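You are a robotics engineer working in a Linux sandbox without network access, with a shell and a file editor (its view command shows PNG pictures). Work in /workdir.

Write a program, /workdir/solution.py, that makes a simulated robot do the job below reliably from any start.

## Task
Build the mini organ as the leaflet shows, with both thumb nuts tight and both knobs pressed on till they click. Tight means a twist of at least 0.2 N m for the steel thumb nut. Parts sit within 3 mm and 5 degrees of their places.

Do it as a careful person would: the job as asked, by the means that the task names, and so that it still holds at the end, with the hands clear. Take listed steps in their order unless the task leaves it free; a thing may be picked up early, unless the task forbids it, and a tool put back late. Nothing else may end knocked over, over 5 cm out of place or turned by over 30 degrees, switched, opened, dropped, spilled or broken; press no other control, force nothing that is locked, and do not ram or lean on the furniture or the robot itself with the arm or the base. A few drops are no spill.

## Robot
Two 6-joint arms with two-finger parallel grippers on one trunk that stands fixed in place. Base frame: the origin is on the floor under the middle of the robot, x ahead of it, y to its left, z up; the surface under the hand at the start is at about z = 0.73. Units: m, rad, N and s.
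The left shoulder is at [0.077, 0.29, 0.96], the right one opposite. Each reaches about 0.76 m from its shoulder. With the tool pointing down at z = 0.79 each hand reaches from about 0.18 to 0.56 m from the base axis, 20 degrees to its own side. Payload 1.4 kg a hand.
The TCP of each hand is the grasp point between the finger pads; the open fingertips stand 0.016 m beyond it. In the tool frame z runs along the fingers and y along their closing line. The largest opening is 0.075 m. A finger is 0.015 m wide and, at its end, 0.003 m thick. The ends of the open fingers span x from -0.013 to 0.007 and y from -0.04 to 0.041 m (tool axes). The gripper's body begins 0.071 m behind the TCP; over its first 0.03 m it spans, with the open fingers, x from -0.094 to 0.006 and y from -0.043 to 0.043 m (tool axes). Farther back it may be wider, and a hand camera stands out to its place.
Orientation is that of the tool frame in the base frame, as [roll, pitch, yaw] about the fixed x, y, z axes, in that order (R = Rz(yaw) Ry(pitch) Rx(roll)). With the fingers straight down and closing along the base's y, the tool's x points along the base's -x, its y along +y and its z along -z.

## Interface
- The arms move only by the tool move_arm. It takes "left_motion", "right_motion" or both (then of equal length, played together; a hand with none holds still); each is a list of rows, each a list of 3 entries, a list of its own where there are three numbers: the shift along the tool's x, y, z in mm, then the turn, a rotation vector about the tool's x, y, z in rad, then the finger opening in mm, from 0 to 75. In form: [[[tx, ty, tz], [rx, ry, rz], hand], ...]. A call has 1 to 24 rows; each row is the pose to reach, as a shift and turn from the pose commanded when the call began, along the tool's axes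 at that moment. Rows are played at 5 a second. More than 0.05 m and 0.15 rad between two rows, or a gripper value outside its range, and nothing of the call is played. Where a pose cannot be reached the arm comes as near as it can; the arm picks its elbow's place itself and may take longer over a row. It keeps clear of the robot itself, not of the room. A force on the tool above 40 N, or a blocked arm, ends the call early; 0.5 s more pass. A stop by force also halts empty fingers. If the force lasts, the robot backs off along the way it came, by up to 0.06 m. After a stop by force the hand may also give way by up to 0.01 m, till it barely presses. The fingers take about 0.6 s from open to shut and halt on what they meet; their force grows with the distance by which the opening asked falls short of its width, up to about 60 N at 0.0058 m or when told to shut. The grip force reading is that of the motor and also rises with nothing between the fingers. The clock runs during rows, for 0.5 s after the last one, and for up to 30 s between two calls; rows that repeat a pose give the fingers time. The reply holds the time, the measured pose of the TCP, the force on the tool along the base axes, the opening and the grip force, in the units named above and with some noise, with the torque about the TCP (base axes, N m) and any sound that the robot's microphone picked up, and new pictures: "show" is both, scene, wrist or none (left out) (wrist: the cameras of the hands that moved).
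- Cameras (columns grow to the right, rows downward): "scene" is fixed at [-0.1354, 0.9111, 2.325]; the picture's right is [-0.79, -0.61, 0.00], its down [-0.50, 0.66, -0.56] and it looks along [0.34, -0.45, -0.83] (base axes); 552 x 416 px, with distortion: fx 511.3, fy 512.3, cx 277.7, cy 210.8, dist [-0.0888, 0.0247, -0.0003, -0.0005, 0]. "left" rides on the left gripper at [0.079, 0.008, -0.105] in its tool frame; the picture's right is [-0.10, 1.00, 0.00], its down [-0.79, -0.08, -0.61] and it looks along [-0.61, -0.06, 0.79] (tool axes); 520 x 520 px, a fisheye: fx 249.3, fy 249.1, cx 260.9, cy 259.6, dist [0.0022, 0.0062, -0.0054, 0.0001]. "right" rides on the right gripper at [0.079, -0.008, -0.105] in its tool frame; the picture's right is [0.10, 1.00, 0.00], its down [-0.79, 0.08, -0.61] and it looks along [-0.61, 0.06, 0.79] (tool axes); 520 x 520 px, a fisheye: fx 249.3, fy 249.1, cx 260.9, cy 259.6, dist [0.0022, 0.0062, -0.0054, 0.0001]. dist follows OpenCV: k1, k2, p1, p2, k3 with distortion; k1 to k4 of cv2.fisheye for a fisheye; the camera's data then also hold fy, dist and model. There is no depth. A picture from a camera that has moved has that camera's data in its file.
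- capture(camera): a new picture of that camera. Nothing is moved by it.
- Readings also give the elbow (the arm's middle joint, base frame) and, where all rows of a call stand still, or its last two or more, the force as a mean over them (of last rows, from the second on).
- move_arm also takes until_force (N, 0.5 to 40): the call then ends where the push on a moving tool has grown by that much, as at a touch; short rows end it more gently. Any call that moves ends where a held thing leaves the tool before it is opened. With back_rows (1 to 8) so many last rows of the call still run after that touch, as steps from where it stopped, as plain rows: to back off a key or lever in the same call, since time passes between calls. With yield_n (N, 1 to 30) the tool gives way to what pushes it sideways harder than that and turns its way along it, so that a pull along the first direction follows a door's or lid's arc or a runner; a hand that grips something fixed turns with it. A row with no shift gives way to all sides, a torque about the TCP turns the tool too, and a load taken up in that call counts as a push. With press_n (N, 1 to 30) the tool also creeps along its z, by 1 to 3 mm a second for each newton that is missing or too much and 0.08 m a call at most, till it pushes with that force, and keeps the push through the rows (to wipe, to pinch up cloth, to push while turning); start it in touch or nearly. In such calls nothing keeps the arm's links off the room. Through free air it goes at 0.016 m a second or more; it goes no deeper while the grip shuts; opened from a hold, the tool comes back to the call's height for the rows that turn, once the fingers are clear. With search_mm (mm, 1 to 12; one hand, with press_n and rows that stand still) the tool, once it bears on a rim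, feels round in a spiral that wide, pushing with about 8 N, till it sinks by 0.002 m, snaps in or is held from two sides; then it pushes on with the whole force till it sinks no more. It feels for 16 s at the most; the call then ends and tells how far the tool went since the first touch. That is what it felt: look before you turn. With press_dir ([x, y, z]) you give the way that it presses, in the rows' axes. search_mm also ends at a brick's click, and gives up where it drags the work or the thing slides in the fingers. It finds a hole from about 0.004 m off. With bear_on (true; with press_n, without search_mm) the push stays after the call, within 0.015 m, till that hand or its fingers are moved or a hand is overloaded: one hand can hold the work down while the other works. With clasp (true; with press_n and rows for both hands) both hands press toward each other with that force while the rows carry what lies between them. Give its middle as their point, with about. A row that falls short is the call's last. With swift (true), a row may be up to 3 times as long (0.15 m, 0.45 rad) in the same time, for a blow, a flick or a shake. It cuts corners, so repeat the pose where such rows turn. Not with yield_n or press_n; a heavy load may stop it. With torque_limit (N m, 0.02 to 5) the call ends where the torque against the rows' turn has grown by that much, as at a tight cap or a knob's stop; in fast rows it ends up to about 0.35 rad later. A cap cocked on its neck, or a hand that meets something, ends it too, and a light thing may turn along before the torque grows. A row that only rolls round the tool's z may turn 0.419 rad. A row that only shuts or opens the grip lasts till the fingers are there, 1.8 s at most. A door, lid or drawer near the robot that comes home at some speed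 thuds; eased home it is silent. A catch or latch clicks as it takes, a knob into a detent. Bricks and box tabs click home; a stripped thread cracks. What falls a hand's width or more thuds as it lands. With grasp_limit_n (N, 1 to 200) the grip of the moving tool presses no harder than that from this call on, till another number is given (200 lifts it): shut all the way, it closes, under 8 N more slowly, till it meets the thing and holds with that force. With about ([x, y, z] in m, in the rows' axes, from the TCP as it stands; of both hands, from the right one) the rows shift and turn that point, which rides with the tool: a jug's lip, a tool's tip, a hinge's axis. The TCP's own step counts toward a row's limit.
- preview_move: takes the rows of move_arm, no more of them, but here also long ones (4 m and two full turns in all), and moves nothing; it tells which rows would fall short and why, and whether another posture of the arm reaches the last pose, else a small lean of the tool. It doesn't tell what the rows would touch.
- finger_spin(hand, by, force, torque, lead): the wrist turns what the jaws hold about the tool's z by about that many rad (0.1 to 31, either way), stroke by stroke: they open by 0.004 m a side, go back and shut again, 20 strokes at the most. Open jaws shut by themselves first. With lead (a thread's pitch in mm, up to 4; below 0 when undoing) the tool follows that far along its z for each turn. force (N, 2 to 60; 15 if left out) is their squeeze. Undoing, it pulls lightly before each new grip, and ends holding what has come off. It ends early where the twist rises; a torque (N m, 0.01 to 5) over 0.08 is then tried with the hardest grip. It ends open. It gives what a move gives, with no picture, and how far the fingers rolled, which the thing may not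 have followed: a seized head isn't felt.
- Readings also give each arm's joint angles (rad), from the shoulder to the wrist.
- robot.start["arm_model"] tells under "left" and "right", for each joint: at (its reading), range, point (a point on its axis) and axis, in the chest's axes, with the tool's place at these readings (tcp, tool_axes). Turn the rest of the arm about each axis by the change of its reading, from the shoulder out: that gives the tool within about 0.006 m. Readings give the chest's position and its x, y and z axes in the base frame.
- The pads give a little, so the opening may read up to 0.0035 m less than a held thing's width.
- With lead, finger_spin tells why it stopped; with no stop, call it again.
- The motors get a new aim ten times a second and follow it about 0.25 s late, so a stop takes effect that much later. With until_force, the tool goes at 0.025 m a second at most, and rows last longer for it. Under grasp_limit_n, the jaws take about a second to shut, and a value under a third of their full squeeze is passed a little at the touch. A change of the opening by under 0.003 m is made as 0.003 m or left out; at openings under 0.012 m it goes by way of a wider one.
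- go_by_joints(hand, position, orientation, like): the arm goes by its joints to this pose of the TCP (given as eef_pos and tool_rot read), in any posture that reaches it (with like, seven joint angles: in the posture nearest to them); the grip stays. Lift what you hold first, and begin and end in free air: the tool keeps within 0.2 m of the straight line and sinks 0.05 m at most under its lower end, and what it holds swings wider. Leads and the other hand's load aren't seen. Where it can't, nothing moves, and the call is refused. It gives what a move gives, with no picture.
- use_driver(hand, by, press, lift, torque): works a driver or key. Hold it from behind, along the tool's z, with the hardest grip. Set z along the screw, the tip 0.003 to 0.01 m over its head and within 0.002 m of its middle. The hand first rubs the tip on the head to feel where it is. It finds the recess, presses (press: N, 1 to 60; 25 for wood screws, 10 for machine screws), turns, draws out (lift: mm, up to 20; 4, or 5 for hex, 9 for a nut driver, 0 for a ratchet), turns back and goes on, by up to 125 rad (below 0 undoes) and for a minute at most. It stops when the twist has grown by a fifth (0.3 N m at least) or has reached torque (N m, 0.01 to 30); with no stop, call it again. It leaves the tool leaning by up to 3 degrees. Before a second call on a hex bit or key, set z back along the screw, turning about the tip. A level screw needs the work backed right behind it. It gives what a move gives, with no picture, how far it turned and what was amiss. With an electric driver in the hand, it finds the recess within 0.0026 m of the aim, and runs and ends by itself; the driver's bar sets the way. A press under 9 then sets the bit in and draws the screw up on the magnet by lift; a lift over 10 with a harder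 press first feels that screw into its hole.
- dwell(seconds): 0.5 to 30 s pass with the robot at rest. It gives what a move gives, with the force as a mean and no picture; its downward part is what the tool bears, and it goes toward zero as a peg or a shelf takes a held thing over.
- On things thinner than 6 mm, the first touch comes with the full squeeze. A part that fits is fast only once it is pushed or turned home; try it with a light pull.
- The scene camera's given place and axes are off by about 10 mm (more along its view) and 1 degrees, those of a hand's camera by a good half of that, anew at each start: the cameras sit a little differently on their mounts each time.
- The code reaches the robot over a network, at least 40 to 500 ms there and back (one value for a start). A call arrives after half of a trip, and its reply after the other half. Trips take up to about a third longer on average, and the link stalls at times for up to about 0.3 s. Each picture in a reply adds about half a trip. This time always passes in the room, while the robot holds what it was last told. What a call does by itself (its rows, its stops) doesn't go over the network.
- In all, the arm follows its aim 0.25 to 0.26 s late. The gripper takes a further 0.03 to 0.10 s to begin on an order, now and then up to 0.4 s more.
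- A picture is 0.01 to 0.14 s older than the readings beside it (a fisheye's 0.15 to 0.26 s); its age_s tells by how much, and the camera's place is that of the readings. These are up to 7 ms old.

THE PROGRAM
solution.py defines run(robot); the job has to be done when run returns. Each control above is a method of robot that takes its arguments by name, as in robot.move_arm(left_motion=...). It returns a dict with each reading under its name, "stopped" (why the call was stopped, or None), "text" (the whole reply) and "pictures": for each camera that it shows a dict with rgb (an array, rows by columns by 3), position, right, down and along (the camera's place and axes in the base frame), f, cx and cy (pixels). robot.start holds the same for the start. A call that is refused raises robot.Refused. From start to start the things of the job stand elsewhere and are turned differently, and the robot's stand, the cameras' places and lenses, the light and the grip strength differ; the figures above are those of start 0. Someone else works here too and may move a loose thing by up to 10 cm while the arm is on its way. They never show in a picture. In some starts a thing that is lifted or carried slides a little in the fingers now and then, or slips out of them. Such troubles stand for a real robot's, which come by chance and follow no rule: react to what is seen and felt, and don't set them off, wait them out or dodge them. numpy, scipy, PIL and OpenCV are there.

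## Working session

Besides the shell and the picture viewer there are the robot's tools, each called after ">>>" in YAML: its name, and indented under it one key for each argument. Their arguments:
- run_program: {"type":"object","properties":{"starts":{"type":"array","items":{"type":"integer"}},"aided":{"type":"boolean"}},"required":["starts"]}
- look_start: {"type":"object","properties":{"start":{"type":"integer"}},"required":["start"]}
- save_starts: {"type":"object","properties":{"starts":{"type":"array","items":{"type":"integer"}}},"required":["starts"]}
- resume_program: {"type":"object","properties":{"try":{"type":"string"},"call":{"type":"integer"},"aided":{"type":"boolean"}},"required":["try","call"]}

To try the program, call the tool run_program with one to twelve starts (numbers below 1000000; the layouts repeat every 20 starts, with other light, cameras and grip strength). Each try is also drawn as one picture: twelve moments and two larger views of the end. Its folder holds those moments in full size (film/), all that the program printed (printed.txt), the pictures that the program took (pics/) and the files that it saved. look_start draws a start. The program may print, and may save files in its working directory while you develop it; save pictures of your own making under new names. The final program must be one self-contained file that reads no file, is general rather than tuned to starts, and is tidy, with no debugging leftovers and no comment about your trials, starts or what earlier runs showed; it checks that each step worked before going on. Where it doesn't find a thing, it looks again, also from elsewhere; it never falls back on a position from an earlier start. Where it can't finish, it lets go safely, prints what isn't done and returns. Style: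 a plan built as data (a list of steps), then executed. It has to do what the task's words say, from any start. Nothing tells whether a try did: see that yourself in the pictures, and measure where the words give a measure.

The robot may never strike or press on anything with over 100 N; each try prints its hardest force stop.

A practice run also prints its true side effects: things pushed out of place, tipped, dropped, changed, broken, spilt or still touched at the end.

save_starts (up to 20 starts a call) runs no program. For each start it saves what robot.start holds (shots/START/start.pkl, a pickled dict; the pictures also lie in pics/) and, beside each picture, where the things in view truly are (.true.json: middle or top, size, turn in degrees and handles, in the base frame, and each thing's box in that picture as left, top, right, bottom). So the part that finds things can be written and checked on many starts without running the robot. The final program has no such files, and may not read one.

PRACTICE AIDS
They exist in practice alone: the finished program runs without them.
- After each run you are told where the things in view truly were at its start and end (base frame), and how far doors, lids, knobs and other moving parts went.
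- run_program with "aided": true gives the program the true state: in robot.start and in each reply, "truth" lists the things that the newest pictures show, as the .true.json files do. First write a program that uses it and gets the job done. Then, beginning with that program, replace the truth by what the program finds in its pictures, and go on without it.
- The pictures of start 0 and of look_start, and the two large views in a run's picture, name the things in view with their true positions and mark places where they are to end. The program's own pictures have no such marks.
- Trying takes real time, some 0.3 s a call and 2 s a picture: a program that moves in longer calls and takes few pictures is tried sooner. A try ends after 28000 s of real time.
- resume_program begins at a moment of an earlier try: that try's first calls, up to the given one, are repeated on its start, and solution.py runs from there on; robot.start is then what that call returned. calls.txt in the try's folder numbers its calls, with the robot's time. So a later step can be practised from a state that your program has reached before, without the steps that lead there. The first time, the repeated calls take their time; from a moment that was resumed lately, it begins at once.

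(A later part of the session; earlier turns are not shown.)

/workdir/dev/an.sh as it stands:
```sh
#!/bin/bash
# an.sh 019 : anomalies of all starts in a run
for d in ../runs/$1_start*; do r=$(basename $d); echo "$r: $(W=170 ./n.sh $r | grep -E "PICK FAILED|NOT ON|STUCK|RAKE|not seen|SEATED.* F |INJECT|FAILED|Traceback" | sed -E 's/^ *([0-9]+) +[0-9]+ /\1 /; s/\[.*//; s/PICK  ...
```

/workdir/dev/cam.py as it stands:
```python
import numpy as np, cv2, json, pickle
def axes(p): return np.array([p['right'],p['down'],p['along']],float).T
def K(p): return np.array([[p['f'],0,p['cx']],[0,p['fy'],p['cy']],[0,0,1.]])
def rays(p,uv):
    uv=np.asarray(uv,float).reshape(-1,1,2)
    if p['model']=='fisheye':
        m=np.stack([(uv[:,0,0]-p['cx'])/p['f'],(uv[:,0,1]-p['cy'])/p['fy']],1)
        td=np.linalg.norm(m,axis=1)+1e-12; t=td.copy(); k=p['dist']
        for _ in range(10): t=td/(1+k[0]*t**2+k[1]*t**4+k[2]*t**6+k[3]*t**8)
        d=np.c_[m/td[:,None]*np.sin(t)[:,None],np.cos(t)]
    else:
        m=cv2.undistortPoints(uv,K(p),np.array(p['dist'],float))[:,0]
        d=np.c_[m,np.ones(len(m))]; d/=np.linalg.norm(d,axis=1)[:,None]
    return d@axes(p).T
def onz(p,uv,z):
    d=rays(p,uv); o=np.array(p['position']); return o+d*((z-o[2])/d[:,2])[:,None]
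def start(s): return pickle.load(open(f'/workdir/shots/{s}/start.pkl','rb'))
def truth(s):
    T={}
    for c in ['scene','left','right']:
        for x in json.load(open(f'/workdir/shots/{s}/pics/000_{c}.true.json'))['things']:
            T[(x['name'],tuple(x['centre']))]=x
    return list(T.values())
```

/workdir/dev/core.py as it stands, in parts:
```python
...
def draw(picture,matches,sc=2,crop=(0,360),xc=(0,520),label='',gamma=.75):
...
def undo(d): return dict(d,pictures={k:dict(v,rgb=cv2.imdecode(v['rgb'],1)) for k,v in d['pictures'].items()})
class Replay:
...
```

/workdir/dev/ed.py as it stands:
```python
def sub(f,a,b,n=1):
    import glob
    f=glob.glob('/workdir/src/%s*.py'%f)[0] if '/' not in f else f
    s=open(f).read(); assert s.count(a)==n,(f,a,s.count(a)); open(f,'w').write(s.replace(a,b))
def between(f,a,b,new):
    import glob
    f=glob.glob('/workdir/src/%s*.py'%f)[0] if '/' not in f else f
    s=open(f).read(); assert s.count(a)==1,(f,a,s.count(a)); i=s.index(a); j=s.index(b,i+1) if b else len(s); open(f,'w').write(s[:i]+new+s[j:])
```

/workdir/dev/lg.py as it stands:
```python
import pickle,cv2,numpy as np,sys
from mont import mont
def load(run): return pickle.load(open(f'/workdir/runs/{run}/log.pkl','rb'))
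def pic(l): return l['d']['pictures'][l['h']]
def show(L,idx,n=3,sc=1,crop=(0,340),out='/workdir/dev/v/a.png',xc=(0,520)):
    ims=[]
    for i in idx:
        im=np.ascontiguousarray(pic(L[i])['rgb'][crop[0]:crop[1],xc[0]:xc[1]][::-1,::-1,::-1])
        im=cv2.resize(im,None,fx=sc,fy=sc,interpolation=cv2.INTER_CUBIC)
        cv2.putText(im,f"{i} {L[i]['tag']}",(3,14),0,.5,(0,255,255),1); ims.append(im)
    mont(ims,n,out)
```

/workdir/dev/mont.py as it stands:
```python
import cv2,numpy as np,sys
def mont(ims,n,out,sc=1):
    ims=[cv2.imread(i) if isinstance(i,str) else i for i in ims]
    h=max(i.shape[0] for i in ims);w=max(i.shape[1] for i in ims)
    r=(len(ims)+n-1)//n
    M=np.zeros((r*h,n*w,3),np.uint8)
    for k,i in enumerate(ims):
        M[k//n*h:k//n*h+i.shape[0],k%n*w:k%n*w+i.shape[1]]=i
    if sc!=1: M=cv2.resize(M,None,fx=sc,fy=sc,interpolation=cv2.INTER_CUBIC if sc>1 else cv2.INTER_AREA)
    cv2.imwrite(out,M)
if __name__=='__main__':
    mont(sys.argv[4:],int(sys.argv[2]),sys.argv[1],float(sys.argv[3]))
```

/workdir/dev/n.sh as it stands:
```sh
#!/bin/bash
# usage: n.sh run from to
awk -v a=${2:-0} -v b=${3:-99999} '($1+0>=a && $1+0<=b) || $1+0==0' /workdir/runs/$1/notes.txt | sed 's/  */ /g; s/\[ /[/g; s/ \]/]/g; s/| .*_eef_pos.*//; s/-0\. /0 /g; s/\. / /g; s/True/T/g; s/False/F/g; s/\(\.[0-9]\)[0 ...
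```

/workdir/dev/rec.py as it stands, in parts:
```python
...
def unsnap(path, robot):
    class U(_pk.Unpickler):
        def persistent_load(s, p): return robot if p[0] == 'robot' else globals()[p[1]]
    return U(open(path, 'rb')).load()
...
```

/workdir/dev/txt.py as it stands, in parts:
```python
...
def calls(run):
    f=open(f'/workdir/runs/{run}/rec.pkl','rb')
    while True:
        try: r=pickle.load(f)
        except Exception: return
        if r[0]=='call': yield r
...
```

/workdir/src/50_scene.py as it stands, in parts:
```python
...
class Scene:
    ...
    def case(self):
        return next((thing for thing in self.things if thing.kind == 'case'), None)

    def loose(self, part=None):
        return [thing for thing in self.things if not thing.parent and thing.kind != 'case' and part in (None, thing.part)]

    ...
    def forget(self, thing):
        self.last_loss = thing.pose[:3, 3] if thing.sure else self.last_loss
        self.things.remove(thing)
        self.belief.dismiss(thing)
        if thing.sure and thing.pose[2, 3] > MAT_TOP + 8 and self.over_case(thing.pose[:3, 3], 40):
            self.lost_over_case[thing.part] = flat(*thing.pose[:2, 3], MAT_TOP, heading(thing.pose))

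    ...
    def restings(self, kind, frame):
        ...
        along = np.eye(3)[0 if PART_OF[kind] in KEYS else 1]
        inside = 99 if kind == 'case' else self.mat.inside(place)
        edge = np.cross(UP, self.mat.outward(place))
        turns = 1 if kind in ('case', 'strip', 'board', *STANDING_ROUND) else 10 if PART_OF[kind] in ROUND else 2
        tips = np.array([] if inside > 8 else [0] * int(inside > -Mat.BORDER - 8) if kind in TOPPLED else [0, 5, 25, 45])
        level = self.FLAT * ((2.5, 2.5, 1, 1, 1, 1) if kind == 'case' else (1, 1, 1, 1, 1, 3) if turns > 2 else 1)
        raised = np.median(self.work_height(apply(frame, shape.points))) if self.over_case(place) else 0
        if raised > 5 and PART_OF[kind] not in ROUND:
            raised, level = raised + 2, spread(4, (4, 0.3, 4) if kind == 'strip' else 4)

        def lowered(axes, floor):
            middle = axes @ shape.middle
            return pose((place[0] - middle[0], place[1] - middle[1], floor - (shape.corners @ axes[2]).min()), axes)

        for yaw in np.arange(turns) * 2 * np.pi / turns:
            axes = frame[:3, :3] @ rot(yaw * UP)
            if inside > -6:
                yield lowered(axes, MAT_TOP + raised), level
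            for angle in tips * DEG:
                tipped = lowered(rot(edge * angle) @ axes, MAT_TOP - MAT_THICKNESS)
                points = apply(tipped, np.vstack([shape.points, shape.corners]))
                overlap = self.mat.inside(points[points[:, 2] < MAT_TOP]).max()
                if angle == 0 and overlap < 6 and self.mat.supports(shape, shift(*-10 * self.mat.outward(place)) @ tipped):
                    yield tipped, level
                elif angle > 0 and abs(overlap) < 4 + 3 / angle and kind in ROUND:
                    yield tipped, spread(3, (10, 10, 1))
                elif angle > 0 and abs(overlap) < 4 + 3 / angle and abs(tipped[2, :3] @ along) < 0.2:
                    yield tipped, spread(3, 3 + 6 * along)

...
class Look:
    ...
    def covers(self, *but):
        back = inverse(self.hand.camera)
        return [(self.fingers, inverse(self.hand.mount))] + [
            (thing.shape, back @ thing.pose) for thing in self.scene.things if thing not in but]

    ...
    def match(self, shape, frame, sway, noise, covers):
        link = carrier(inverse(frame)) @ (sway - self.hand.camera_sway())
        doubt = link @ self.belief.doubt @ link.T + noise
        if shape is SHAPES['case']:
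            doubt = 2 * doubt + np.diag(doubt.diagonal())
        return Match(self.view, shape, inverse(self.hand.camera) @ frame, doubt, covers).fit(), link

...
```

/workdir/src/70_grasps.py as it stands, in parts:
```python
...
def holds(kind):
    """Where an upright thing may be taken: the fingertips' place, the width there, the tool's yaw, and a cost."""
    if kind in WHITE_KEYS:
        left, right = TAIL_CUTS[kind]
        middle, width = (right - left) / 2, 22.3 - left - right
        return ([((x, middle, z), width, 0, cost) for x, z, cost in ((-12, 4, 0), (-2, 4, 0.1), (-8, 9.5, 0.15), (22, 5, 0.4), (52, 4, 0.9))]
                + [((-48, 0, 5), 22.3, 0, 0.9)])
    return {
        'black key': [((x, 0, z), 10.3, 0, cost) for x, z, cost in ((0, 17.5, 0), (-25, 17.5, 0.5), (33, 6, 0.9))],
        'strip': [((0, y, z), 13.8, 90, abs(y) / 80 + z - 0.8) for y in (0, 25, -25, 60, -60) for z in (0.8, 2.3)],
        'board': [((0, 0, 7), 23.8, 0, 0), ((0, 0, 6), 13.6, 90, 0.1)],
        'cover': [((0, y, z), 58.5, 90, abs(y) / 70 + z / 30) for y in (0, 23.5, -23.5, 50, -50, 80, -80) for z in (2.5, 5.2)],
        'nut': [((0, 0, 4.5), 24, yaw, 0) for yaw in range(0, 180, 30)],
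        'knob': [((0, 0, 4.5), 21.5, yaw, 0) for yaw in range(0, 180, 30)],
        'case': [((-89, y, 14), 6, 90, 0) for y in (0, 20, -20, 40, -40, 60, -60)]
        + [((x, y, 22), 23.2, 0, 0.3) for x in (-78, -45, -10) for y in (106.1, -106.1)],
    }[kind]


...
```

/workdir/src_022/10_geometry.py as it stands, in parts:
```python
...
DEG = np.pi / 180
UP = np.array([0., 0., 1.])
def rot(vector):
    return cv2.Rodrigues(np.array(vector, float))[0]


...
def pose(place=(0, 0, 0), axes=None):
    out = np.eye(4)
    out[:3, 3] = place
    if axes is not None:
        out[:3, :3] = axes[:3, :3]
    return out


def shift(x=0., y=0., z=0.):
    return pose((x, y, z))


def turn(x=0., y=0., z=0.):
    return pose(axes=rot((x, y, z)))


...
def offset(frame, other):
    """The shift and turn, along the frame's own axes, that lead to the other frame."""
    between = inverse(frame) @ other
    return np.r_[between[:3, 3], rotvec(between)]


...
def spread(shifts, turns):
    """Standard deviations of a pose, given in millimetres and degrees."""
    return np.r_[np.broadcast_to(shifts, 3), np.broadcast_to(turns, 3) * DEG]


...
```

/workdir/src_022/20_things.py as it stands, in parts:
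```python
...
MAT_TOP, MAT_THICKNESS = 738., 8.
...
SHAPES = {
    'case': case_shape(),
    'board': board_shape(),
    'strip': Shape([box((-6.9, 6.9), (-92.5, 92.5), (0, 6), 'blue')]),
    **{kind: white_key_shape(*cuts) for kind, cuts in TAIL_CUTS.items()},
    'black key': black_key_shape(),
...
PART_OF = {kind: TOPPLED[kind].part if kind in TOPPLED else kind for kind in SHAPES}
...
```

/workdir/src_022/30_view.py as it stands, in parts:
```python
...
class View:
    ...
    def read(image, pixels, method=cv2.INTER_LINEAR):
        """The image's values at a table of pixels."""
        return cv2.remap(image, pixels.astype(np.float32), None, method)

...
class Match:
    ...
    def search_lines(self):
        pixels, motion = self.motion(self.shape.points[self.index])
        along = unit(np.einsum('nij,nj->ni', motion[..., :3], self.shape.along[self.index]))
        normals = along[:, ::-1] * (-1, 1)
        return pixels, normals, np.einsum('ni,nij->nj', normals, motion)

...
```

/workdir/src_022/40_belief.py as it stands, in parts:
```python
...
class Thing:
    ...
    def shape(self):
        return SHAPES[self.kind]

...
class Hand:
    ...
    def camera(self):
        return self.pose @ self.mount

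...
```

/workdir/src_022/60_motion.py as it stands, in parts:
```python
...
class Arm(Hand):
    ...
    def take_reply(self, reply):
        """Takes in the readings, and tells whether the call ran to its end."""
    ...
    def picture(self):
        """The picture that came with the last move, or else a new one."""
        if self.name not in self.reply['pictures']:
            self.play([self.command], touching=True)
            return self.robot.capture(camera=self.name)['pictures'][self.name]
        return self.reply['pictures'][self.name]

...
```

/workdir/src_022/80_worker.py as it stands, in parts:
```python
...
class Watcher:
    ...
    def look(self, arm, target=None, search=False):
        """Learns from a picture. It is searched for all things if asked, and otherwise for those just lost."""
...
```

```bash
cd /workdir/dev; sed -i '54d' core.py; cat ../src/30_view.py
```

```text
# ---------------------------------------------------------------- pictures

# Each paint: the two ends of its range of tints (log of red and of blue over green, less the mat's), the
# width of that range, and its lowest and highest brightness (log, less that of the mat nearby).
PAINTS = {
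    'mat': ((0, 0), (0.02, 0.01), 0.035, -0.4, 0.5),
    'table': ((0.27, -0.1), (0.38, -0.18), 0.035, -1., 1.),
    'seam': ((0.1, -0.03), (0.22, -0.08), 0.035, -1., 0.4),
    'brown': ((0.45, -0.04), (0.54, -0.17), 0.035, -1.5, 0.5),
    'orange': ((0.6, -0.27), (0.65, -0.48), 0.045, -1.5, 0.7),
    'felt': ((0.6, 0.1), (0.75, 0.1), 0.06, -1.5, 0.5),
    'red': ((0.9, 0.08), (1.35, 0.03), 0.08, -1.5, 0.3),
    'green': ((-0.22, -0.15), (-0.6, -0.35), 0.05, -1., 0.5),
    'blue': ((0.1, 0.27), (0.14, 0.24), 0.035, -0.4, 1.),
    'white': ((0.19, 0.02), (0.26, 0.08), 0.035, 0., 1.5),
    'steel': ((0.2, 0.15), (0.23, 0.18), 0.035, 0., 1.5),
    'black': ((0.1, 0.07), (0.26, 0.18), 0.04, -2., -0.1),
}
PICTURE_RIM = 272
GRIPPER_PIXELS = np.s_[385:400, 200:320]
CHEST_CORNERS = [(x, y * (CHEST_SIDE + 25), CHEST_TOP) for x, y in ((-100, 1), (CHEST_FRONT + 8, 1), (CHEST_FRONT + 8, -1), (-100, -1))]
CHEST_RIM = np.vstack([np.linspace(CHEST_CORNERS[n - 1], CHEST_CORNERS[n], 120) for n in range(4)])


class Balance:
    """A camera's colour cast, as the tint of the mat in the picture that has shown most of it.

    The gripper is grey and shows in every picture, which gives a first guess.
    """

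    MAT_OVER_GREY = np.float32([-0.215, -0.125])

    def __init__(self):
        self.tint, self.share = None, 0.01

    def correct(self, red, blue):
        tint = guess = np.median(np.dstack([red, blue])[GRIPPER_PIXELS], axis=(0, 1)) + self.MAT_OVER_GREY
        tints = np.c_[red[::4, ::4].ravel(), blue[::4, ::4].ravel()]
        for width in (0.1, 0.07, 0.05):
            near = np.linalg.norm(tints - tint, axis=1) < width
            tint = np.median(tints[near], axis=0) if near.any() else tint
        if near.mean() > self.share and length(tint - guess) < 0.08:
            self.tint, self.share = tint, near.mean()
        tint = guess if self.tint is None else self.tint
        return red - tint[0], blue - tint[1]


class View:
    """One picture of a hand's fisheye camera, with its edges and the chance of each paint at each pixel."""

    def __init__(self, picture, balance, camera):
        self.lens, self.balance = picture, balance
        rgb = picture['rgb'].astype(np.float32)
        self.grey = rgb.mean(2)
        self.open = self.open_pixels(camera)
        smooth = cv2.GaussianBlur(2.5 * rgb - 1.5 * self.grey[..., None], (0, 0), 0.6)
        self.slopes = [cv2.Sobel(smooth, -1, *order, scale=1 / 8) for order in ((1, 0), (0, 1))]
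        self.grain = float(np.median(np.linalg.norm(self.slopes[0][40:300:3, 100:420:3], axis=2)))
        self.chances = self.paint_chances(cv2.GaussianBlur(rgb, (0, 0), 1.) + 8)

    def open_pixels(self, camera):
        """A mask of the pixels that lie inside the picture's rim and do not show the robot's chest."""
        mask = np.zeros_like(self.grey)
        cv2.circle(mask, (round(self.lens['cx']), round(self.lens['cy'])), PICTURE_RIM, 1, -1)
        cv2.rectangle(mask, (0, 0, *mask.shape[::-1]), 0, 8)
        if camera[2, 3] > CHEST_TOP + 10:
            cv2.fillPoly(mask, [self.project(apply(inverse(camera), CHEST_RIM)).astype(np.int32)], 0)
        return mask

    def paint_chances(self, rgb):
        red, green, blue = cv2.split(np.log(rgb))
        red, blue = self.balance.correct(red - green, blue - green)
        mat = (red ** 2 + blue ** 2 < 0.07 ** 2) & (rgb[..., 1] > 30)
        usual = np.median(green[mat][::7]) if mat.mean() > 0.015 else np.float32(4.3)
        sums = cv2.resize(np.dstack([mat * (green - usual), mat]), None, fx=1 / 8, fy=1 / 8, interpolation=cv2.INTER_AREA)
        sums = cv2.GaussianBlur(sums, (0, 0), 2.5)
        bright = green - usual - cv2.resize(sums[..., 0] / (sums[..., 1] + 0.02), green.shape[::-1])
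        noise = (0.6 * self.grain / rgb[..., 1]) ** 2
        chances = {}
        for paint, ((red0, blue0), (red1, blue1), width, darkest, brightest) in PAINTS.items():
            u, v, du, dv = red - red0, blue - blue0, red1 - red0, blue1 - blue0
            share = ((u * du + v * dv) / (du * du + dv * dv)).clip(0, 1)
            away = ((u - share * du) ** 2 + (v - share * dv) ** 2) / (width ** 2 + noise)
            away += ((bright - bright.clip(darkest, brightest)) / 0.2) ** 2
            chances[paint] = np.square(np.square(1 / (1 + away / 8)))
        total = sum(chances.values()) + 0.02
        chances = {paint: chance / total for paint, chance in chances.items()}
        chances['grey'] = chances['black'] + chances['steel'] + chances['white']
        chances['finger'] = chances['grey'] * (green < usual + 0.15)
        chances['black'] += chances['steel'] * (bright < 0.25) + chances['mat'] * (-2 * bright - 0.3).clip(0, 0.6)
        chances['felt'] += chances['red']
        chances['ribbed'] = chances['grey'] * (0.2 + 7 * self.ripple()).clip(0, 1)
        chances['pale'] = chances['white'] * (bright > 0.3) + chances['steel'] * (bright > -0.1)
        chances['white'] += chances['steel'] * (bright > 0.45)
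        chances['ground'] = chances['mat'] + chances['seam'] + chances['table'] + chances['brown']
        chances['brown'] += (chances['orange'] + chances['table']) / 2
        return chances

    def ripple(self):
        """How deep the fine stripes are at each pixel, where they fill an area."""
        grey, square = np.log(cv2.GaussianBlur(self.grey, (0, 0), 0.6) + 8), np.ones((5, 5), np.uint8)
        depth = cv2.morphologyEx(grey, cv2.MORPH_CLOSE, square) - cv2.morphologyEx(grey, cv2.MORPH_OPEN, square)
        return cv2.medianBlur(depth, 5)

    def project(self, points):
        """The pixels of points that are given in the camera's frame."""
        off_axis = np.hypot(points[..., 0], points[..., 1]) + 1e-9
        angle = np.arctan2(off_axis, points[..., 2]).clip(0, 1.6)
        scale = angle * np.polyval([*self.lens['dist'][::-1], 1], angle * angle) / off_axis
        return np.stack([self.lens['cx'] + self.lens['f'] * scale * points[..., 0],
                         self.lens['cy'] + self.lens['fy'] * scale * points[..., 1]], -1)

    def holds(self, pixels):
        pixels = pixels.astype(int).clip(0, np.array(self.open.shape[::-1]) - 1)
        return self.open[pixels[..., 1], pixels[..., 0]] > 0

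    @staticmethod
    def read(image, pixels, method=cv2.INTER_LINEAR):
        """The image's values at a table of pixels."""
        return cv2.remap(image, pixels.astype(np.float32), None, method)

    def edges_near(self, pixels, normals, reach):
        """For each search line, where edges cross it and how clear they are (0 to 1), at every half pixel."""
        steps = np.arange(-reach - 0.5, reach + 0.6, 0.5)
        lines = pixels[:, None] + normals[:, None] * steps[:, None]
        along_u, along_v = (self.read(slope, lines, cv2.INTER_CUBIC) for slope in self.slopes)
        u, v = normals.T[:, :, None, None].astype(np.float32)
        across = np.linalg.norm(along_u * u + along_v * v, axis=2)
        askew = np.linalg.norm(along_u * v - along_v * u, axis=2)[:, 1:-1]
        before, here, after = across[:, :-2], across[:, 1:-1], across[:, 2:]
        strength = (here - askew - self.grain).clip(0) * ((here > before) & (here >= after))
        clear = strength / (strength + 1 + self.grain) * np.sqrt(here / (here.max(1, keepdims=True) + 1e-6))
        places = steps[1:-1] + (0.25 * (before - after) / np.minimum(before - 2 * here + after, -1e-6)).clip(-0.5, 0.5)
        return places, clear


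class Match:
    """A shape laid over a picture and moved till it fits. Poses are given in the camera's frame.

    `doubt` is the covariance of the expected pose, and `covers` lists the shapes and poses that may hide it.
    """

    MOST_SAMPLES = 400

    def __init__(self, view, shape, expected, doubt, covers):
        self.view, self.shape, self.expected, self.doubt = view, shape, expected, doubt
        sight = unit(apply(expected, shape.middle))
        self.covers = [(other, inverse(frame)) for other, frame in covers
                       if length(np.cross(apply(frame, other.middle), sight)) < shape.radius + other.radius]
        self.pose, self.firmness = expected, np.linalg.inv(doubt)
        self.random = np.random.default_rng(0)
        self.edges = self.paint = self.clear = self.holes = 0.
        self.information = np.zeros((6, 6))
        self.pick_samples()

    @property
    def eye(self):
        return inverse(self.pose)[:3, 3]

    @property
    def step(self):
        return offset(self.expected, self.pose)

    @property
    def surprise(self):
        return float(np.sqrt(self.step @ self.firmness @ self.step))

    @property
    def score(self):
        return self.edges + 0.5 * self.paint + 0.5 * self.clear + 0.15 * self.holes

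    @property
    def detail(self):
        """How good a view this is: near, steep and unhindered."""
        return self.shown ** 2 * np.sqrt(abs(unit(self.eye)[2])) / max(length(self.eye), 170)

    @property
    def ends(self):
        """How well the worse end of a long shape was found."""
        across, place = abs(self.shape.along[self.index, 0]) < 0.5, self.shape.points[self.index, 0] / self.shape.high[0]
        return min(self.hits[end].sum() / (end.sum() + 1) for end in (across & (place > 0.8), across & (place < -0.8)))

    def in_sight(self, points):
        points = apply(self.pose, points)
        seen = self.view.holds(self.view.project(points))
        for shape, back in self.covers:
            seen[seen] = ~shape.hides(back[:3, 3], apply(back, points[seen]), 0.5)
        return seen

    def pick_samples(self):
        index = self.shape.edges_seen(self.eye)
        seen = self.in_sight(self.shape.points[index])
        self.shown, self.index = seen.mean(), index[seen]
        if len(self.index) > self.MOST_SAMPLES:
            self.index = self.index[np.linspace(0, len(self.index) - 1, self.MOST_SAMPLES).astype(int)]
        self.visible = len(self.index) >= 16 and self.shown > 0.12

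    def motion(self, points):
        """The pixels of the points, and how these move with each of the six numbers of the pose."""
        seen = apply(self.pose, points)
        pixels = self.view.project(seen)
        shifts = (self.view.project(seen[:, None] + 0.01 * self.pose[:3, :3].T) - pixels[:, None]).transpose(0, 2, 1) / 0.01
        return pixels, np.concatenate([shifts, np.cross(points[:, None], shifts)], axis=2)

    def search_lines(self):
        pixels, motion = self.motion(self.shape.points[self.index])
        along = unit(np.einsum('nij,nj->ni', motion[..., :3], self.shape.along[self.index]))
        normals = along[:, ::-1] * (-1, 1)
        return pixels, normals, np.einsum('ni,nij->nj', normals, motion)

    def probes(self, nearest, farthest):
        """Points so many pixels to both sides of the edges: (points, paint, whether it should show there)."""
        points = self.shape.points[self.index]
        sight = points - self.eye
        aside = unit(np.cross(sight, self.shape.along[self.index])) * np.linalg.norm(sight, axis=1)[:, None]
        aside *= self.random.uniform(nearest, farthest, (len(points), 1)) / self.view.lens['f']
        points = np.vstack([points + aside, points - aside])
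        met = self.shape.paints_seen(self.eye, points)
        paints = np.where(met == 'air', np.tile(self.shape.paints[self.shape.owner[self.index]], 2), met)
        keep = np.array([paint in self.view.chances for paint in paints]) & self.in_sight(points)
        return points[keep], paints[keep], met[keep] != 'air'

    def agreement(self, pixels, paints, inside):
        """How well each probe agrees with the picture, for a table of pixels with a column for each."""
        chance = np.zeros(pixels.shape[:2], np.float32)
        for paint in set(paints):
            chance[:, paints == paint] = self.view.read(self.view.chances[paint], pixels[:, paints == paint])
        return np.where(inside, chance, 1 - chance)

    def fit_paint(self, blur, share):
        """A random search for the pose at which the paints agree best."""
        points, paints, inside = self.probes(1, min(2 + blur, 8))
        if len(points) < 12:
            return
        few = self.random.permutation(len(points))[:150]
        pixels, motion = self.motion(points[few])
        start = self.step
        mean, doubt = np.zeros(6), self.doubt * 1.5 * share
        for _ in range(4 + int(np.log2(blur))):
            steps = self.random.multivariate_normal(mean, doubt, 250, method='cholesky')
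            moved = pixels + (steps @ motion.reshape(-1, 6).T).reshape(len(steps), -1, 2)
            score = self.agreement(moved, paints[few], inside[few]).mean(1)
            score -= 0.002 * ((start + steps) @ self.firmness * (start + steps)).sum(1)
            best = steps[np.argsort(score)[-20:]]
            mean, doubt = best[-8:].mean(0), 0.85 * np.cov(best.T) + 0.15 * doubt
        self.pose = nudged(self.pose, mean)
        self.pick_samples()

    def fit_edges(self, reach):
        """Moves the shape onto the edges that lie within so many pixels."""
        pixels, normals, motion = self.search_lines()
        places, clear = self.view.edges_near(pixels, normals, reach)
        rows, start, step = np.arange(len(pixels)), self.step, np.zeros(6)
        for width in reach * np.array([0.6, 0.45, 0.35, 0.3]):
            weights = clear / (1 + ((places - (motion @ step)[:, None]) / width) ** 2) ** 2
            best = weights.argmax(1)
            weighted = motion.T * weights[rows, best] * min(1, 40 / len(rows)) / (width / 2) ** 2
            self.information = weighted @ motion
            step = np.linalg.solve(self.information + self.firmness, weighted @ places[rows, best] - self.firmness @ start)
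        self.hits = ((clear / 0.5).clip(0, 1) * np.exp(-(places - (motion @ step)[:, None]) ** 2 / 1.3)).max(1)
        self.edges = float(self.hits.mean())
        self.pose = nudged(self.pose, step)

    def hole_darkness(self):
        """How plainly the holes are darker than their rims: a half if none is in sight, one for a single dark hole."""
        total = 0.5
        for solid in self.shape.solids:
            middle = solid.corners.mean(0)
            sight = unit(self.eye - middle)
            if (solid.paint == 'hole' and abs(sight[np.ptp(solid.corners, axis=0).argmin()]) > 0.2
                    and self.in_sight([middle])[0] and not self.shape.hides(self.eye, (middle + 3 * sight)[None], 0)[0]):
                points = np.vstack([middle, middle + 1.8 * (solid.corners - middle)])
                greys = self.view.read(self.view.grey, self.view.project(apply(self.pose, points))[None])[0]
                total += np.clip(4 - 4 * greys[0] / (np.median(greys[1:]) + 1), 0, 1) - 0.5
        return np.clip(total, 0, 1.5)

    def chance_at(self, paint, points):
        return self.view.read(self.view.chances[paint], self.view.project(apply(self.pose, points))[None])[0]

    def ground(self):
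        """How much of what shows around the shape is mat or table."""
        points, _, inside = self.probes(4, 10)
        return (self.chance_at('ground', points) * ~inside).sum() / max(1, (~inside).sum())

    def slide(self):
        """The shift along its length at which a shape covers its paint best, which its long edges cannot tell."""
        body, reach = self.shape.solids[0], 70
        axis, half = np.eye(3)[self.shape.high.argmax()], round(self.shape.radius) + 15 + reach
        points = body.corners.mean(0) * (1 - axis) + np.outer(range(-half, half + 1), axis)
        expected, seen = self.shape.paints_seen(self.eye, points) == body.paint, self.in_sight(points)
        chance = self.chance_at(body.paint, points)
        level = np.percentile(np.r_[0.5, chance[expected & seen]], 75)
        gains = np.correlate((chance / (level + 0.01) - 0.5).clip(-0.5, 0.5) * seen, expected[reach:-reach], 'valid')
        gains -= gains[reach] + 0.15 * abs(np.arange(-reach, reach + 1))
        return axis * (gains.argmax() - reach) * (gains.max() > 2)

    def fit(self):
        if self.visible:
            motion = self.search_lines()[2]
            blur = float(np.sqrt(np.percentile((motion @ self.doubt * motion).sum(1), 90)))
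            for share, least in ((1, 1.5), (0.6, 12), (0.4, 16)):
                if blur > least and self.visible:
                    self.fit_paint(blur * share, share)
        if self.visible:
            for reach in (5, 3, 2, 2):
                self.fit_edges(reach)
            points, paints, inside = self.probes(1.5, 4)
            if inside.any():
                agreed = self.agreement(self.view.project(apply(self.pose, points))[None], paints, inside)[0]
                self.paint, self.clear = agreed[inside].mean(), agreed[~inside].sum() / max(1, (~inside).sum())
            self.holes = self.hole_darkness()
        return self
```

```bash
cd /workdir/dev; cat > t58.py <<'E'
from core import *
exec(open('rec.py').read().split('class _P')[1].join(['import pickle as _pk\nclass _P','']).split('def snap')[0])
ims=[]
for run,sn,ns in (('022_start183',40,(54,56,59)),('022_start187',34,(48,50,51))):
    w=unsnap('/workdir/runs/%s/snap_%04d.pkl'%(run,sn),None)[0];calls=Replay(run).calls
    [w.scene.forget(t) for t in w.scene.loose('board')];w.scene.lost_over_case={}
    for n in ns:
        c=calls[n];a=w.arms['right_motion' in c[3]];a.take_reply(undo(c[4]));k=w.look(a)
        ms=[k.match(SHAPES['board'],w.scene.case.pose@shift(72,0,z)@turn(y=r*DEG),0,np.diag(spread(2,3)**2),k.covers())[0] for z in (16,20,24) for r in (-20,-10,0,10,20)]
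        m=max(ms,key=lambda m:m.score);print(run,n,w.scene.case in k.found,offset(w.scene.case.pose,a.camera@m.pose)/spread(1,1),np.array([m.score,m.edges,m.paint,m.clear,m.shown]))
        u=m.search_lines()[0].mean(0).astype(int)
        ims.append(draw(a.picture(),[m],2.6,(max(u[1]-50,0),max(u[1]-50,0)+100),(min(max(u[0]-110,0),300),min(max(u[0]-110,0),300)+220)))
cv2.imwrite('v/a.png',np.vstack([np.hstack(ims[i:i+2]) for i in (0,2,4)]))
E
python t58.py
```

```text
022_start183 54 True [ 69.26   0.8   18.3   -0.64 -21.81   2.29] [1.17 0.46 0.28 0.98 0.95]
022_start183 56 True [ 68.25  -0.46  18.84  -0.82 -20.22   2.05] [1.31 0.42 0.66 0.98 1.  ]
022_start183 59 True [ 68.47   0.57  19.66  -0.66 -18.78   2.06] [1.13 0.48 0.2  0.95 0.92]
022_start187 48 True [ 67.61  -0.54  15.83   0.83 -22.6    0.41] [1.36 0.55 0.48 0.99 0.9 ]
022_start187 50 True [ 66.65  -1.19  19.02   0.7  -20.12   0.13] [1.31 0.41 0.71 0.95 1.  ]
022_start187 51 True [ 66.96  -1.13  20.54  -0.83 -18.72   0.1 ] [1.14 0.4  0.37 0.95 0.88]
```

View /workdir/dev/v/a.png

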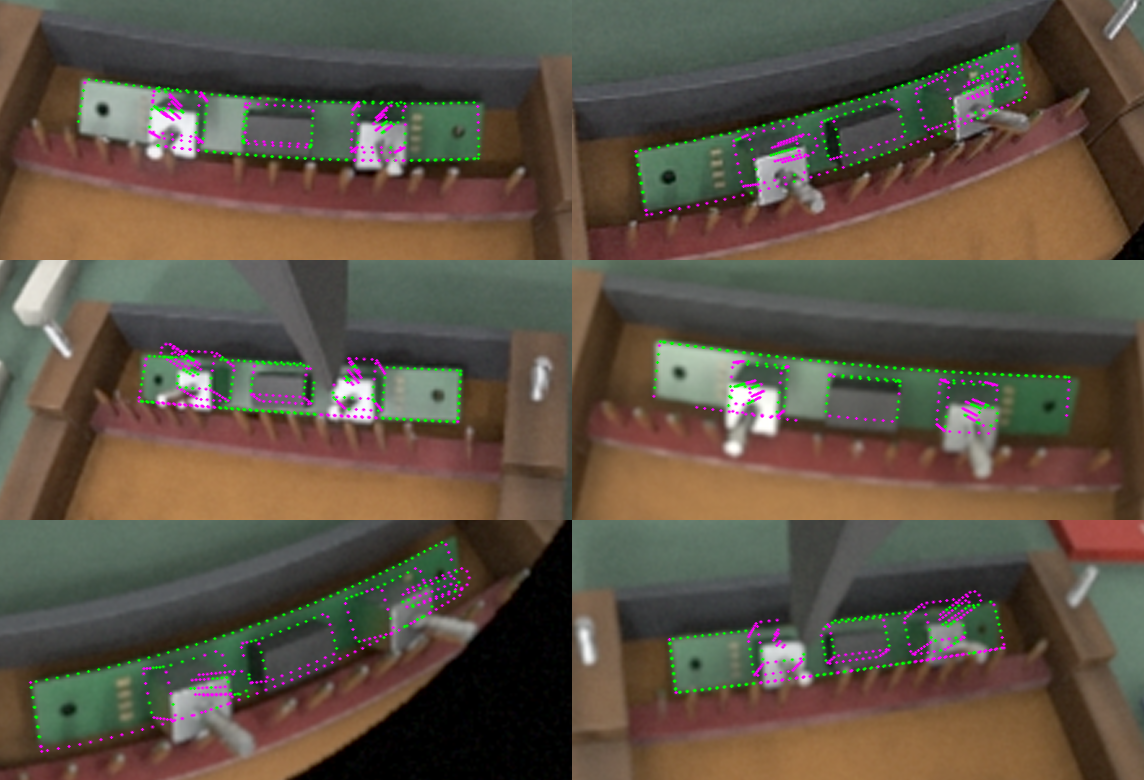

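```bash
cd /workdir/dev; sed -i 's/for r in (-20,-10,0,10,20)/for r in (-50,-40,-30)/; s/shift(72,0,z)/shift(68,0,z)/' t58.py; python t58.py
cat > e1.py <<'E'
from ed import *
sub('50','''            if inside > -6:
                yield lowered(axes, MAT_TOP + raised), level
''','''            if inside > -6:
                yield lowered(axes, MAT_TOP + raised), level
            if raised and kind == 'board':
                yield from ((lowered(axes @ rot(along * roll * DEG), MAT_TOP + raised - 2, 0 * UP), level) for roll in (35, -35))
''')
sub('50','''        def lowered(axes, floor):
            middle = axes @ shape.middle
            return pose((place[0] - middle[0], place[1] - middle[1], floor - (shape.corners @ axes[2]).min()), axes)
''','''        def lowered(axes, floor, middle=shape.middle):
            return pose((*(place - axes @ middle)[:2], floor - (shape.corners @ axes[2]).min()), axes)
''')
E
python e1.py;  V=1 python t57.py 022.183 40 52 60 board; V=1 python t57.py 022.187 34 46 54 board
```

```text
022_start183 54 True [ 68.53   0.46  19.98  -0.98 -40.77   2.29] [1.54 0.76 0.43 0.98 1.  ]
022_start183 56 True [ 68.48  -0.3   20.22  -0.95 -40.8    2.13] [1.76 0.76 0.86 0.99 1.  ]
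022_start183 59 True [ 68.53   0.69  20.01   0.17 -41.3    2.28] [1.5  0.75 0.35 1.   0.95]
022_start187 48 True [ 67.22  -1.1   19.23  -0.31 -41.25   0.2 ] [1.58 0.75 0.52 1.   0.96]
022_start187 50 True [ 67.37  -1.22  20.36  -0.42 -42.2   -0.  ] [1.73 0.72 0.86 1.   0.89]
022_start187 51 True [ 66.99  -1.06  20.53  -0.41 -42.29   0.13] [1.53 0.69 0.52 1.   0.96]
      board [78.08  0.51 21.53  0.64  0.54 -2.31] [0.78 0.16 0.25 0.85 0.84 2.29] False
      board [65.56  0.3  15.49 -1.99 28.98  1.37] [1.01 0.31 0.3  0.95 0.87 2.59] False
      board [ 68.58   0.48  19.85  -1.01 -40.62   2.31] [1.55 0.76 0.44 0.98 0.98 1.97] True
54 [('board', array([ 68.55,   0.48,  19.94,  -1.02, -40.67,   2.31]), (np.float32(4.4), array([0., 0., 9.]), False))]
56 [('board', array([ 68.43,   0.19,  20.17,  -1.  , -40.69,   2.24]), (np.float32(4.6), array([0., 0., 9.]), False))]
      board [ 68.55  -0.1   20.21  -0.96 -40.83   2.13] [1.64 0.73 0.67 1.   0.88 0.86] True
57 [('board', array([ 68.43,   0.14,  20.13,  -0.97, -40.8 ,   2.21]), (np.float32(4.6), array([0., 0., 9.]), False))]
      board [ 66.97  50.02  19.14  -0.74 -40.86   1.86] [1.05 0.35 0.25 0.99 0.89 0.82] False
59 [('board', array([ 68.35,   0.25,  20.28,  -0.86, -40.85,   2.19]), (np.float32(4.6), array([0., 0., 9.]), False))]
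      board [68.95 -0.69 12.65  0.7  -1.63  0.3 ] [0.99 0.28 0.27 1.   0.66 1.27] False
      board [63.04 -1.38 15.99 -1.79 31.89  2.28] [0.94 0.21 0.43 0.88 0.81 2.86] False
      board [ 67.65  -0.36  17.28   7.53 -37.13   0.63] [1.34 0.53 0.48 0.99 0.93 2.42] False
      board [ 68.48 -39.94  14.6   -0.34  -2.52   0.06] [0.97 0.26 0.28 0.99 0.75 1.81] False
      board [ 66.42 -39.05  17.79   2.75  33.67  -3.26] [0.8  0.15 0.24 0.9  0.88 1.92] False
      board [ 66.67 -40.7   20.04   0.42 -34.58   0.21] [1.14 0.33 0.49 0.99 0.82 2.07] False
48 []
      board [69.68 -2.34 11.43 -0.99 -2.83 -0.4 ] [1.1  0.34 0.42 0.95 1.   1.51] False
      board [64.85 -1.75 18.67 -2.76 32.62 -1.94] [0.97 0.19 0.43 0.98 0.98 2.44] False
      board [ 67.1   -1.34  19.46  -0.17 -36.16  -0.03] [1.56 0.58 0.81 1.   0.95 1.7 ] True
50 [('board', array([ 67.08,  -1.31,  19.53,  -0.15, -36.19,  -0.03]), (np.float32(4.5), array([0., 0., 9.]), False))]
      board [ 67.24  -1.37  19.98  -0.18 -36.44   0.07] [1.37 0.56 0.48 1.   0.96 0.9 ] False
51 [('board', array([ 67.15,  -1.26,  19.7 ,  -0.11, -36.48,  -0.01]), (np.float32(4.5), array([0., 0., 9.]), False))]
      board [ 67.26  -1.09  19.98  -0.05 -36.46   0.01] [1.35 0.57 0.41 1.   0.96 1.8 ] False
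53 [('board', array([ 67.13,  -1.18,  19.88,  -0.04, -36.47,  -0.  ]), (np.float32(4.5), array([0., 0., 9.]), False))]
```

```bash
cd /workdir/dev; sed -i 's/for roll in (35, -35)/for roll in (40, -40)/' ../src/50_scene.py; python t57.py 022.180 58 70 78 strip; python t57.py 022.186 61 74 82 strip;  python t57.py 022.188 43 58 68 strip; python t57.py 022.190 80 92 100 strip; python t57.py 022.182 49 131 140 strip
```

```text
73 []
74 [('strip', array([-28.35,  -0.57,  11.49,  -1.08,  -0.09,  -0.21]), (np.float64(4.7), array([  0., -60.,   1.]), True))]
75 [('strip', array([-28.34,  -0.52,  13.14,  -0.35,  -0.27,  -0.08]), (np.float64(3.4), array([  0., -60.,   1.]), True))]
76 [('strip', array([-28.26,  -0.47,  13.04,  -0.28,  -0.38,  -0.07]), (np.float64(3.6), array([  0., -60.,   1.]), True))]
77 [('strip', array([-28.22,  -0.43,  13.01,  -0.24,  -0.49,  -0.08]), (np.float64(3.7), array([  0., -60.,   1.]), True))]
76 []
78 [('strip', array([-29.71,   3.07,  13.99,  -0.3 ,  -0.04,   0.23]), (np.float64(1.0), array([0., 0., 1.]), True))]
80 [('strip', array([-29.81,   1.61,  12.92,   0.03,  -0.17,   0.26]), (np.float64(1.8), array([0., 0., 1.]), True))]
81 [('strip', array([-29.92,   1.66,  13.15,   0.06,  -0.29,   0.26]), (np.float64(1.5), array([0., 0., 1.]), True))]
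60 []
61 [('strip', array([-29.23,   2.21,  12.55,  -0.94,  -0.06,   0.2 ]), (np.float64(2.6), array([0., 0., 1.]), True))]
62 [('strip', array([-29.19,   0.59,  11.7 ,  -0.14,  -0.14,   0.25]), None)]
64 [('strip', array([-29.2 ,   0.49,  11.76,  -0.07,  -0.34,   0.28]), None)]
66 [('strip', array([-29.17,   0.39,  11.63,  -0.06,  -0.37,   0.27]), None)]
67 [('strip', array([-29.18,   0.32,  11.6 ,  -0.05,  -0.41,   0.26]), None)]
95 []
97 [('strip', array([-29.15,   0.61,  13.27,   1.29,  -0.07,  -0.18]), (np.float64(1.7), array([0., 0., 1.]), True))]
99 [('strip', array([-29.06,   0.52,  11.83,   0.42,  -0.19,  -0.21]), None)]
134 [('strip on its side', array([-24.73,  -0.57,  10.59,  -0.24,   6.05,  -0.11]), (np.float32(7.4), array([-4.,  9.,  5.]), False))]
136 [('strip on its side', array([-23.54,  -0.5 ,   8.02,  -0.15,   8.25,  -0.06]), (np.float32(9.2), array([-4.,  9.,  5.]), False))]
138 [('strip on its side', array([-23.75,  -0.44,   7.16,  -0.01,   9.66,  -0.03]), None)]
139 [('strip on its side', array([-23.92,  -0.4 ,   6.82,   0.03,  10.63,  -0.02]), None)]
```

```bash
cd /workdir/dev; W=420 ./an.sh 022
```

```text
022_start180: 69 STUCK the strip slip;77 RAKE None;103 STUCK the strip cannot be reached;105 RAKE None;128 STUCK the strip cannot be reached;130 RAKE None;153 STUCK the strip cannot be reached;153 FAILED lay the contact strip in;331 STUCK the black key slip;340 PF black key;346 PF black key;352 PF black key;380 PF black key;386 PF black key;392 PF black key;416 STUCK no black key is to be seen;546 STUCK the nut slip;
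022_start181: 39 STUCK the board slip;58 NOT ON board ;65 NOT ON board ;72 NOT ON board ;79 NOT ON board ;80 STUCK the board does not go on;109 STUCK the strip slip;269 STUCK the black key slip;490 STUCK the nut slip;501 PF nut;504 PF nut;540 STUCK no nut is to be seen;569 STUCK no nut is to be seen;588 PF nut on its side;596 PF nut on its side;600 PF nut on its side;
022_start182: 61 STUCK the strip slip;78 PF strip;87 PF strip;95 PF strip;130 STUCK the strip slip;139 RAKE None;163 STUCK the strip cannot be reached;164 RAKE None;189 STUCK the strip cannot be reached;189 FAILED lay the contact strip in;210 STUCK the C/F key slip;392 RAKE ;422 NOT ON cover ;427 NOT ON cover ;432 NOT ON cover ;439 NOT ON cover ;440 STUCK the cover does not go on;467 STUCK the nut slip;646 STUCK the knob slip;
022_start183: 51 STUCK the board slip;85 STUCK no board is to be seen;109 STUCK no board is to be seen;134 STUCK no board is to be seen;134 FAILED lay the board in;144 STUCK the strip slip;189 NOT ON C/F key ;198 NOT ON C/F key ;207 NOT ON C/F key ;214 NOT ON C/F key ;215 STUCK the C/F key does not go on;233 NOT ON C/F key ;240 NOT ON C/F key ;247 NOT ON C/F key ;254 NOT ON C/F key ;255 STUCK the C/F key does not go on;272 NOT ON 
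022_start184: 73 STUCK the strip slip;266 STUCK the black key slip;279 NOT ON black key ;286 NOT ON black key ;292 NOT ON black key ;297 NOT ON black key ;298 STUCK the black key does not go on;396 STUCK the nut slip;424 PF nut on its side;429 PF nut on its side;462 PF nut on its side;464 PF nut on its side;469 PF nut on its side;476 PF nut on its side;478 PF nut on its side;480 PF nut on its side;501 PF nut on its side;504 PF nut
022_start185: 48 STUCK the board slip;193 STUCK the black key slip;230 PF black key;505 STUCK the knob slip;
022_start186: 73 STUCK the strip slip;83 RAKE None;106 STUCK the strip cannot be reached;107 RAKE None;131 STUCK the strip cannot be reached;132 RAKE None;157 STUCK the strip cannot be reached;157 FAILED lay the contact strip in;218 PF D/G/A key;378 STUCK the cover slip;469 STUCK the nut slip;
022_start187: 45 STUCK the board slip;79 STUCK no board is to be seen;103 STUCK no board is to be seen;127 STUCK no board is to be seen;127 FAILED lay the board in;137 STUCK the strip slip;198 NOT ON C/F key ;257 NOT ON D/G/A key ;264 NOT ON D/G/A key ;271 NOT ON D/G/A key ;278 NOT ON D/G/A key ;279 STUCK the D/G/A key does not go on;305 NOT ON D/G/A key ;310 NOT ON D/G/A key ;315 NOT ON D/G/A key ;320 NOT ON D/G/A key ;321 STUCK 
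022_start188: 57 STUCK the strip slip;67 RAKE None;92 STUCK the strip cannot be reached;94 RAKE None;119 STUCK the strip cannot be reached;121 RAKE None;145 STUCK the strip cannot be reached;145 FAILED lay the contact strip in;246 STUCK the E/B key slip;610 STUCK the knob slip;
022_start189: 42 STUCK the board slip;73 STUCK the strip slip;219 NOT ON black key ;235 STUCK the black key slip;314 NOT ON cover ;403 STUCK the nut slip;498 PF knob;
022_start190: 20 PF strip;91 STUCK the strip slip;105 RAKE None;131 STUCK the strip cannot be reached;132 RAKE None;156 STUCK the strip cannot be reached;157 RAKE None;181 STUCK the strip cannot be reached;181 FAILED lay the contact strip in;365 STUCK the cover slip;448 STUCK the nut slip;
022_start191: 51 STUCK the board slip;226 STUCK the black key slip;301 PF black key on its right side;441 STUCK the nut slip;545 STUCK the knob slip;
```

```bash
cd /workdir/dev; cat > e1.py <<'E'
from ed import *
sub('50',"spread(4, (4, 0.3, 4) if kind == 'strip' else 4)","spread((4, 4, 1.5), (4, 0.3, 4)) if PART_OF[kind] == 'strip' else spread(4, 4)")
sub('70','abs(y) / 80 + z - 0.8)','abs(y) / 80 + (z - 0.8) / 6)')
E
python e1.py; python t57.py 022.180 58 70 78 strip; python t57.py 022.188 43 58 68 strip; python t57.py 022.190 80 92 100 strip; V=1 python t57.py 022.182 49 131 140 strip; ls ../runs/021_start170/snap*|head -5
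```

```text
73 [('strip', array([-30.17,  -4.43,  18.  ,   9.39,  -0.04,   3.65]), (np.float64(0.9), array([0., 0., 1.]), True))]
74 [('strip', array([-28.45,   0.07,  14.3 ,   3.92,  -1.26,   0.21]), (np.float64(1.9), array([0., 0., 1.]), True))]
75 [('strip', array([-28.34,  -0.54,  13.52,   1.33,  -1.82,  -0.08]), (np.float64(2.0), array([0., 0., 1.]), True))]
76 [('strip', array([-28.16,  -0.64,  13.21,   1.01,  -2.99,  -0.07]), (np.float64(2.1), array([0., 0., 1.]), True))]
77 [('strip', array([-28.09,  -0.63,  13.18,   0.86,  -4.04,  -0.07]), (np.float64(1.9), array([0., 0., 3.]), True))]
60 [('strip', array([-29.16,  -0.96,  11.29,   2.13,  -0.01,   1.09]), (np.float64(2.7), array([0., 0., 3.]), True))]
61 [('strip', array([-29.11,  -0.03,  11.02,   0.02,  -0.09,   0.33]), (np.float64(3.3), array([0., 0., 2.]), True))]
62 [('strip', array([-29.1 ,  -0.13,  11.22,   0.17,  -0.2 ,   0.36]), (np.float64(2.9), array([0., 0., 3.]), True))]
64 [('strip', array([-29.13,   0.01,  11.47,   0.19,  -0.39,   0.38]), (np.float64(2.5), array([0., 0., 3.]), True))]
66 [('strip', array([-29.13,   0.03,  11.45,   0.19,  -0.42,   0.37]), (np.float64(2.6), array([0., 0., 3.]), True))]
67 [('strip', array([-29.15,   0.04,  11.47,   0.19,  -0.46,   0.36]), (np.float64(2.5), array([0., 0., 3.]), True))]
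95 [('strip', array([-29.36,   2.94,  12.7 ,  -3.66,  -0.13,  -1.68]), (np.float64(1.8), array([  0., -25.,   1.]), True))]
97 [('strip', array([-29.05,   0.89,  11.86,   0.17,  -0.2 ,  -0.25]), (np.float64(2.5), array([0., 0., 3.]), True))]
99 [('strip', array([-29.08,   0.86,  11.85,   0.11,  -0.34,  -0.24]), (np.float64(2.4), array([0., 0., 3.]), True))]
      strip [-28.82  -1.33  11.7   -0.07  -0.08   0.  ] [1.63 0.64 0.85 0.98 0.82 1.59] True
      strip on its side [-24.65  -1.2   13.47  -1.81   0.04  -0.86] [1.49 0.5  0.87 0.97 0.86 0.76] True
      strip on its side [ -34.71   -0.18   13.82    0.03    2.47 -179.21] [1.23 0.31 0.91 0.79 0.96 0.89] False
134 [('strip', array([-28.54,  -2.35,  11.07,   1.69,  -0.07,   0.82]), (np.float64(3.8), array([ 0., 25.,  3.]), True))]
136 [('strip', array([-29.12,  -1.75,  12.17,   0.07,  -0.22,  -0.  ]), (np.float64(2.3), array([0., 0., 3.]), True))]
138 [('strip', array([-29.14,  -1.76,  12.28,   0.1 ,  -0.28,   0.  ]), (np.float64(2.2), array([0., 0., 3.]), True))]
139 [('strip', array([-29.17,  -1.75,  12.36,   0.11,  -0.33,  -0.01]), (np.float64(2.2), array([0., 0., 3.]), True))]
../runs/021_start170/snap_0015.pkl
../runs/021_start170/snap_0061.pkl
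../runs/021_start170/snap_0073.pkl
../runs/021_start170/snap_0139.pkl
../runs/021_start170/snap_0156.pkl
```

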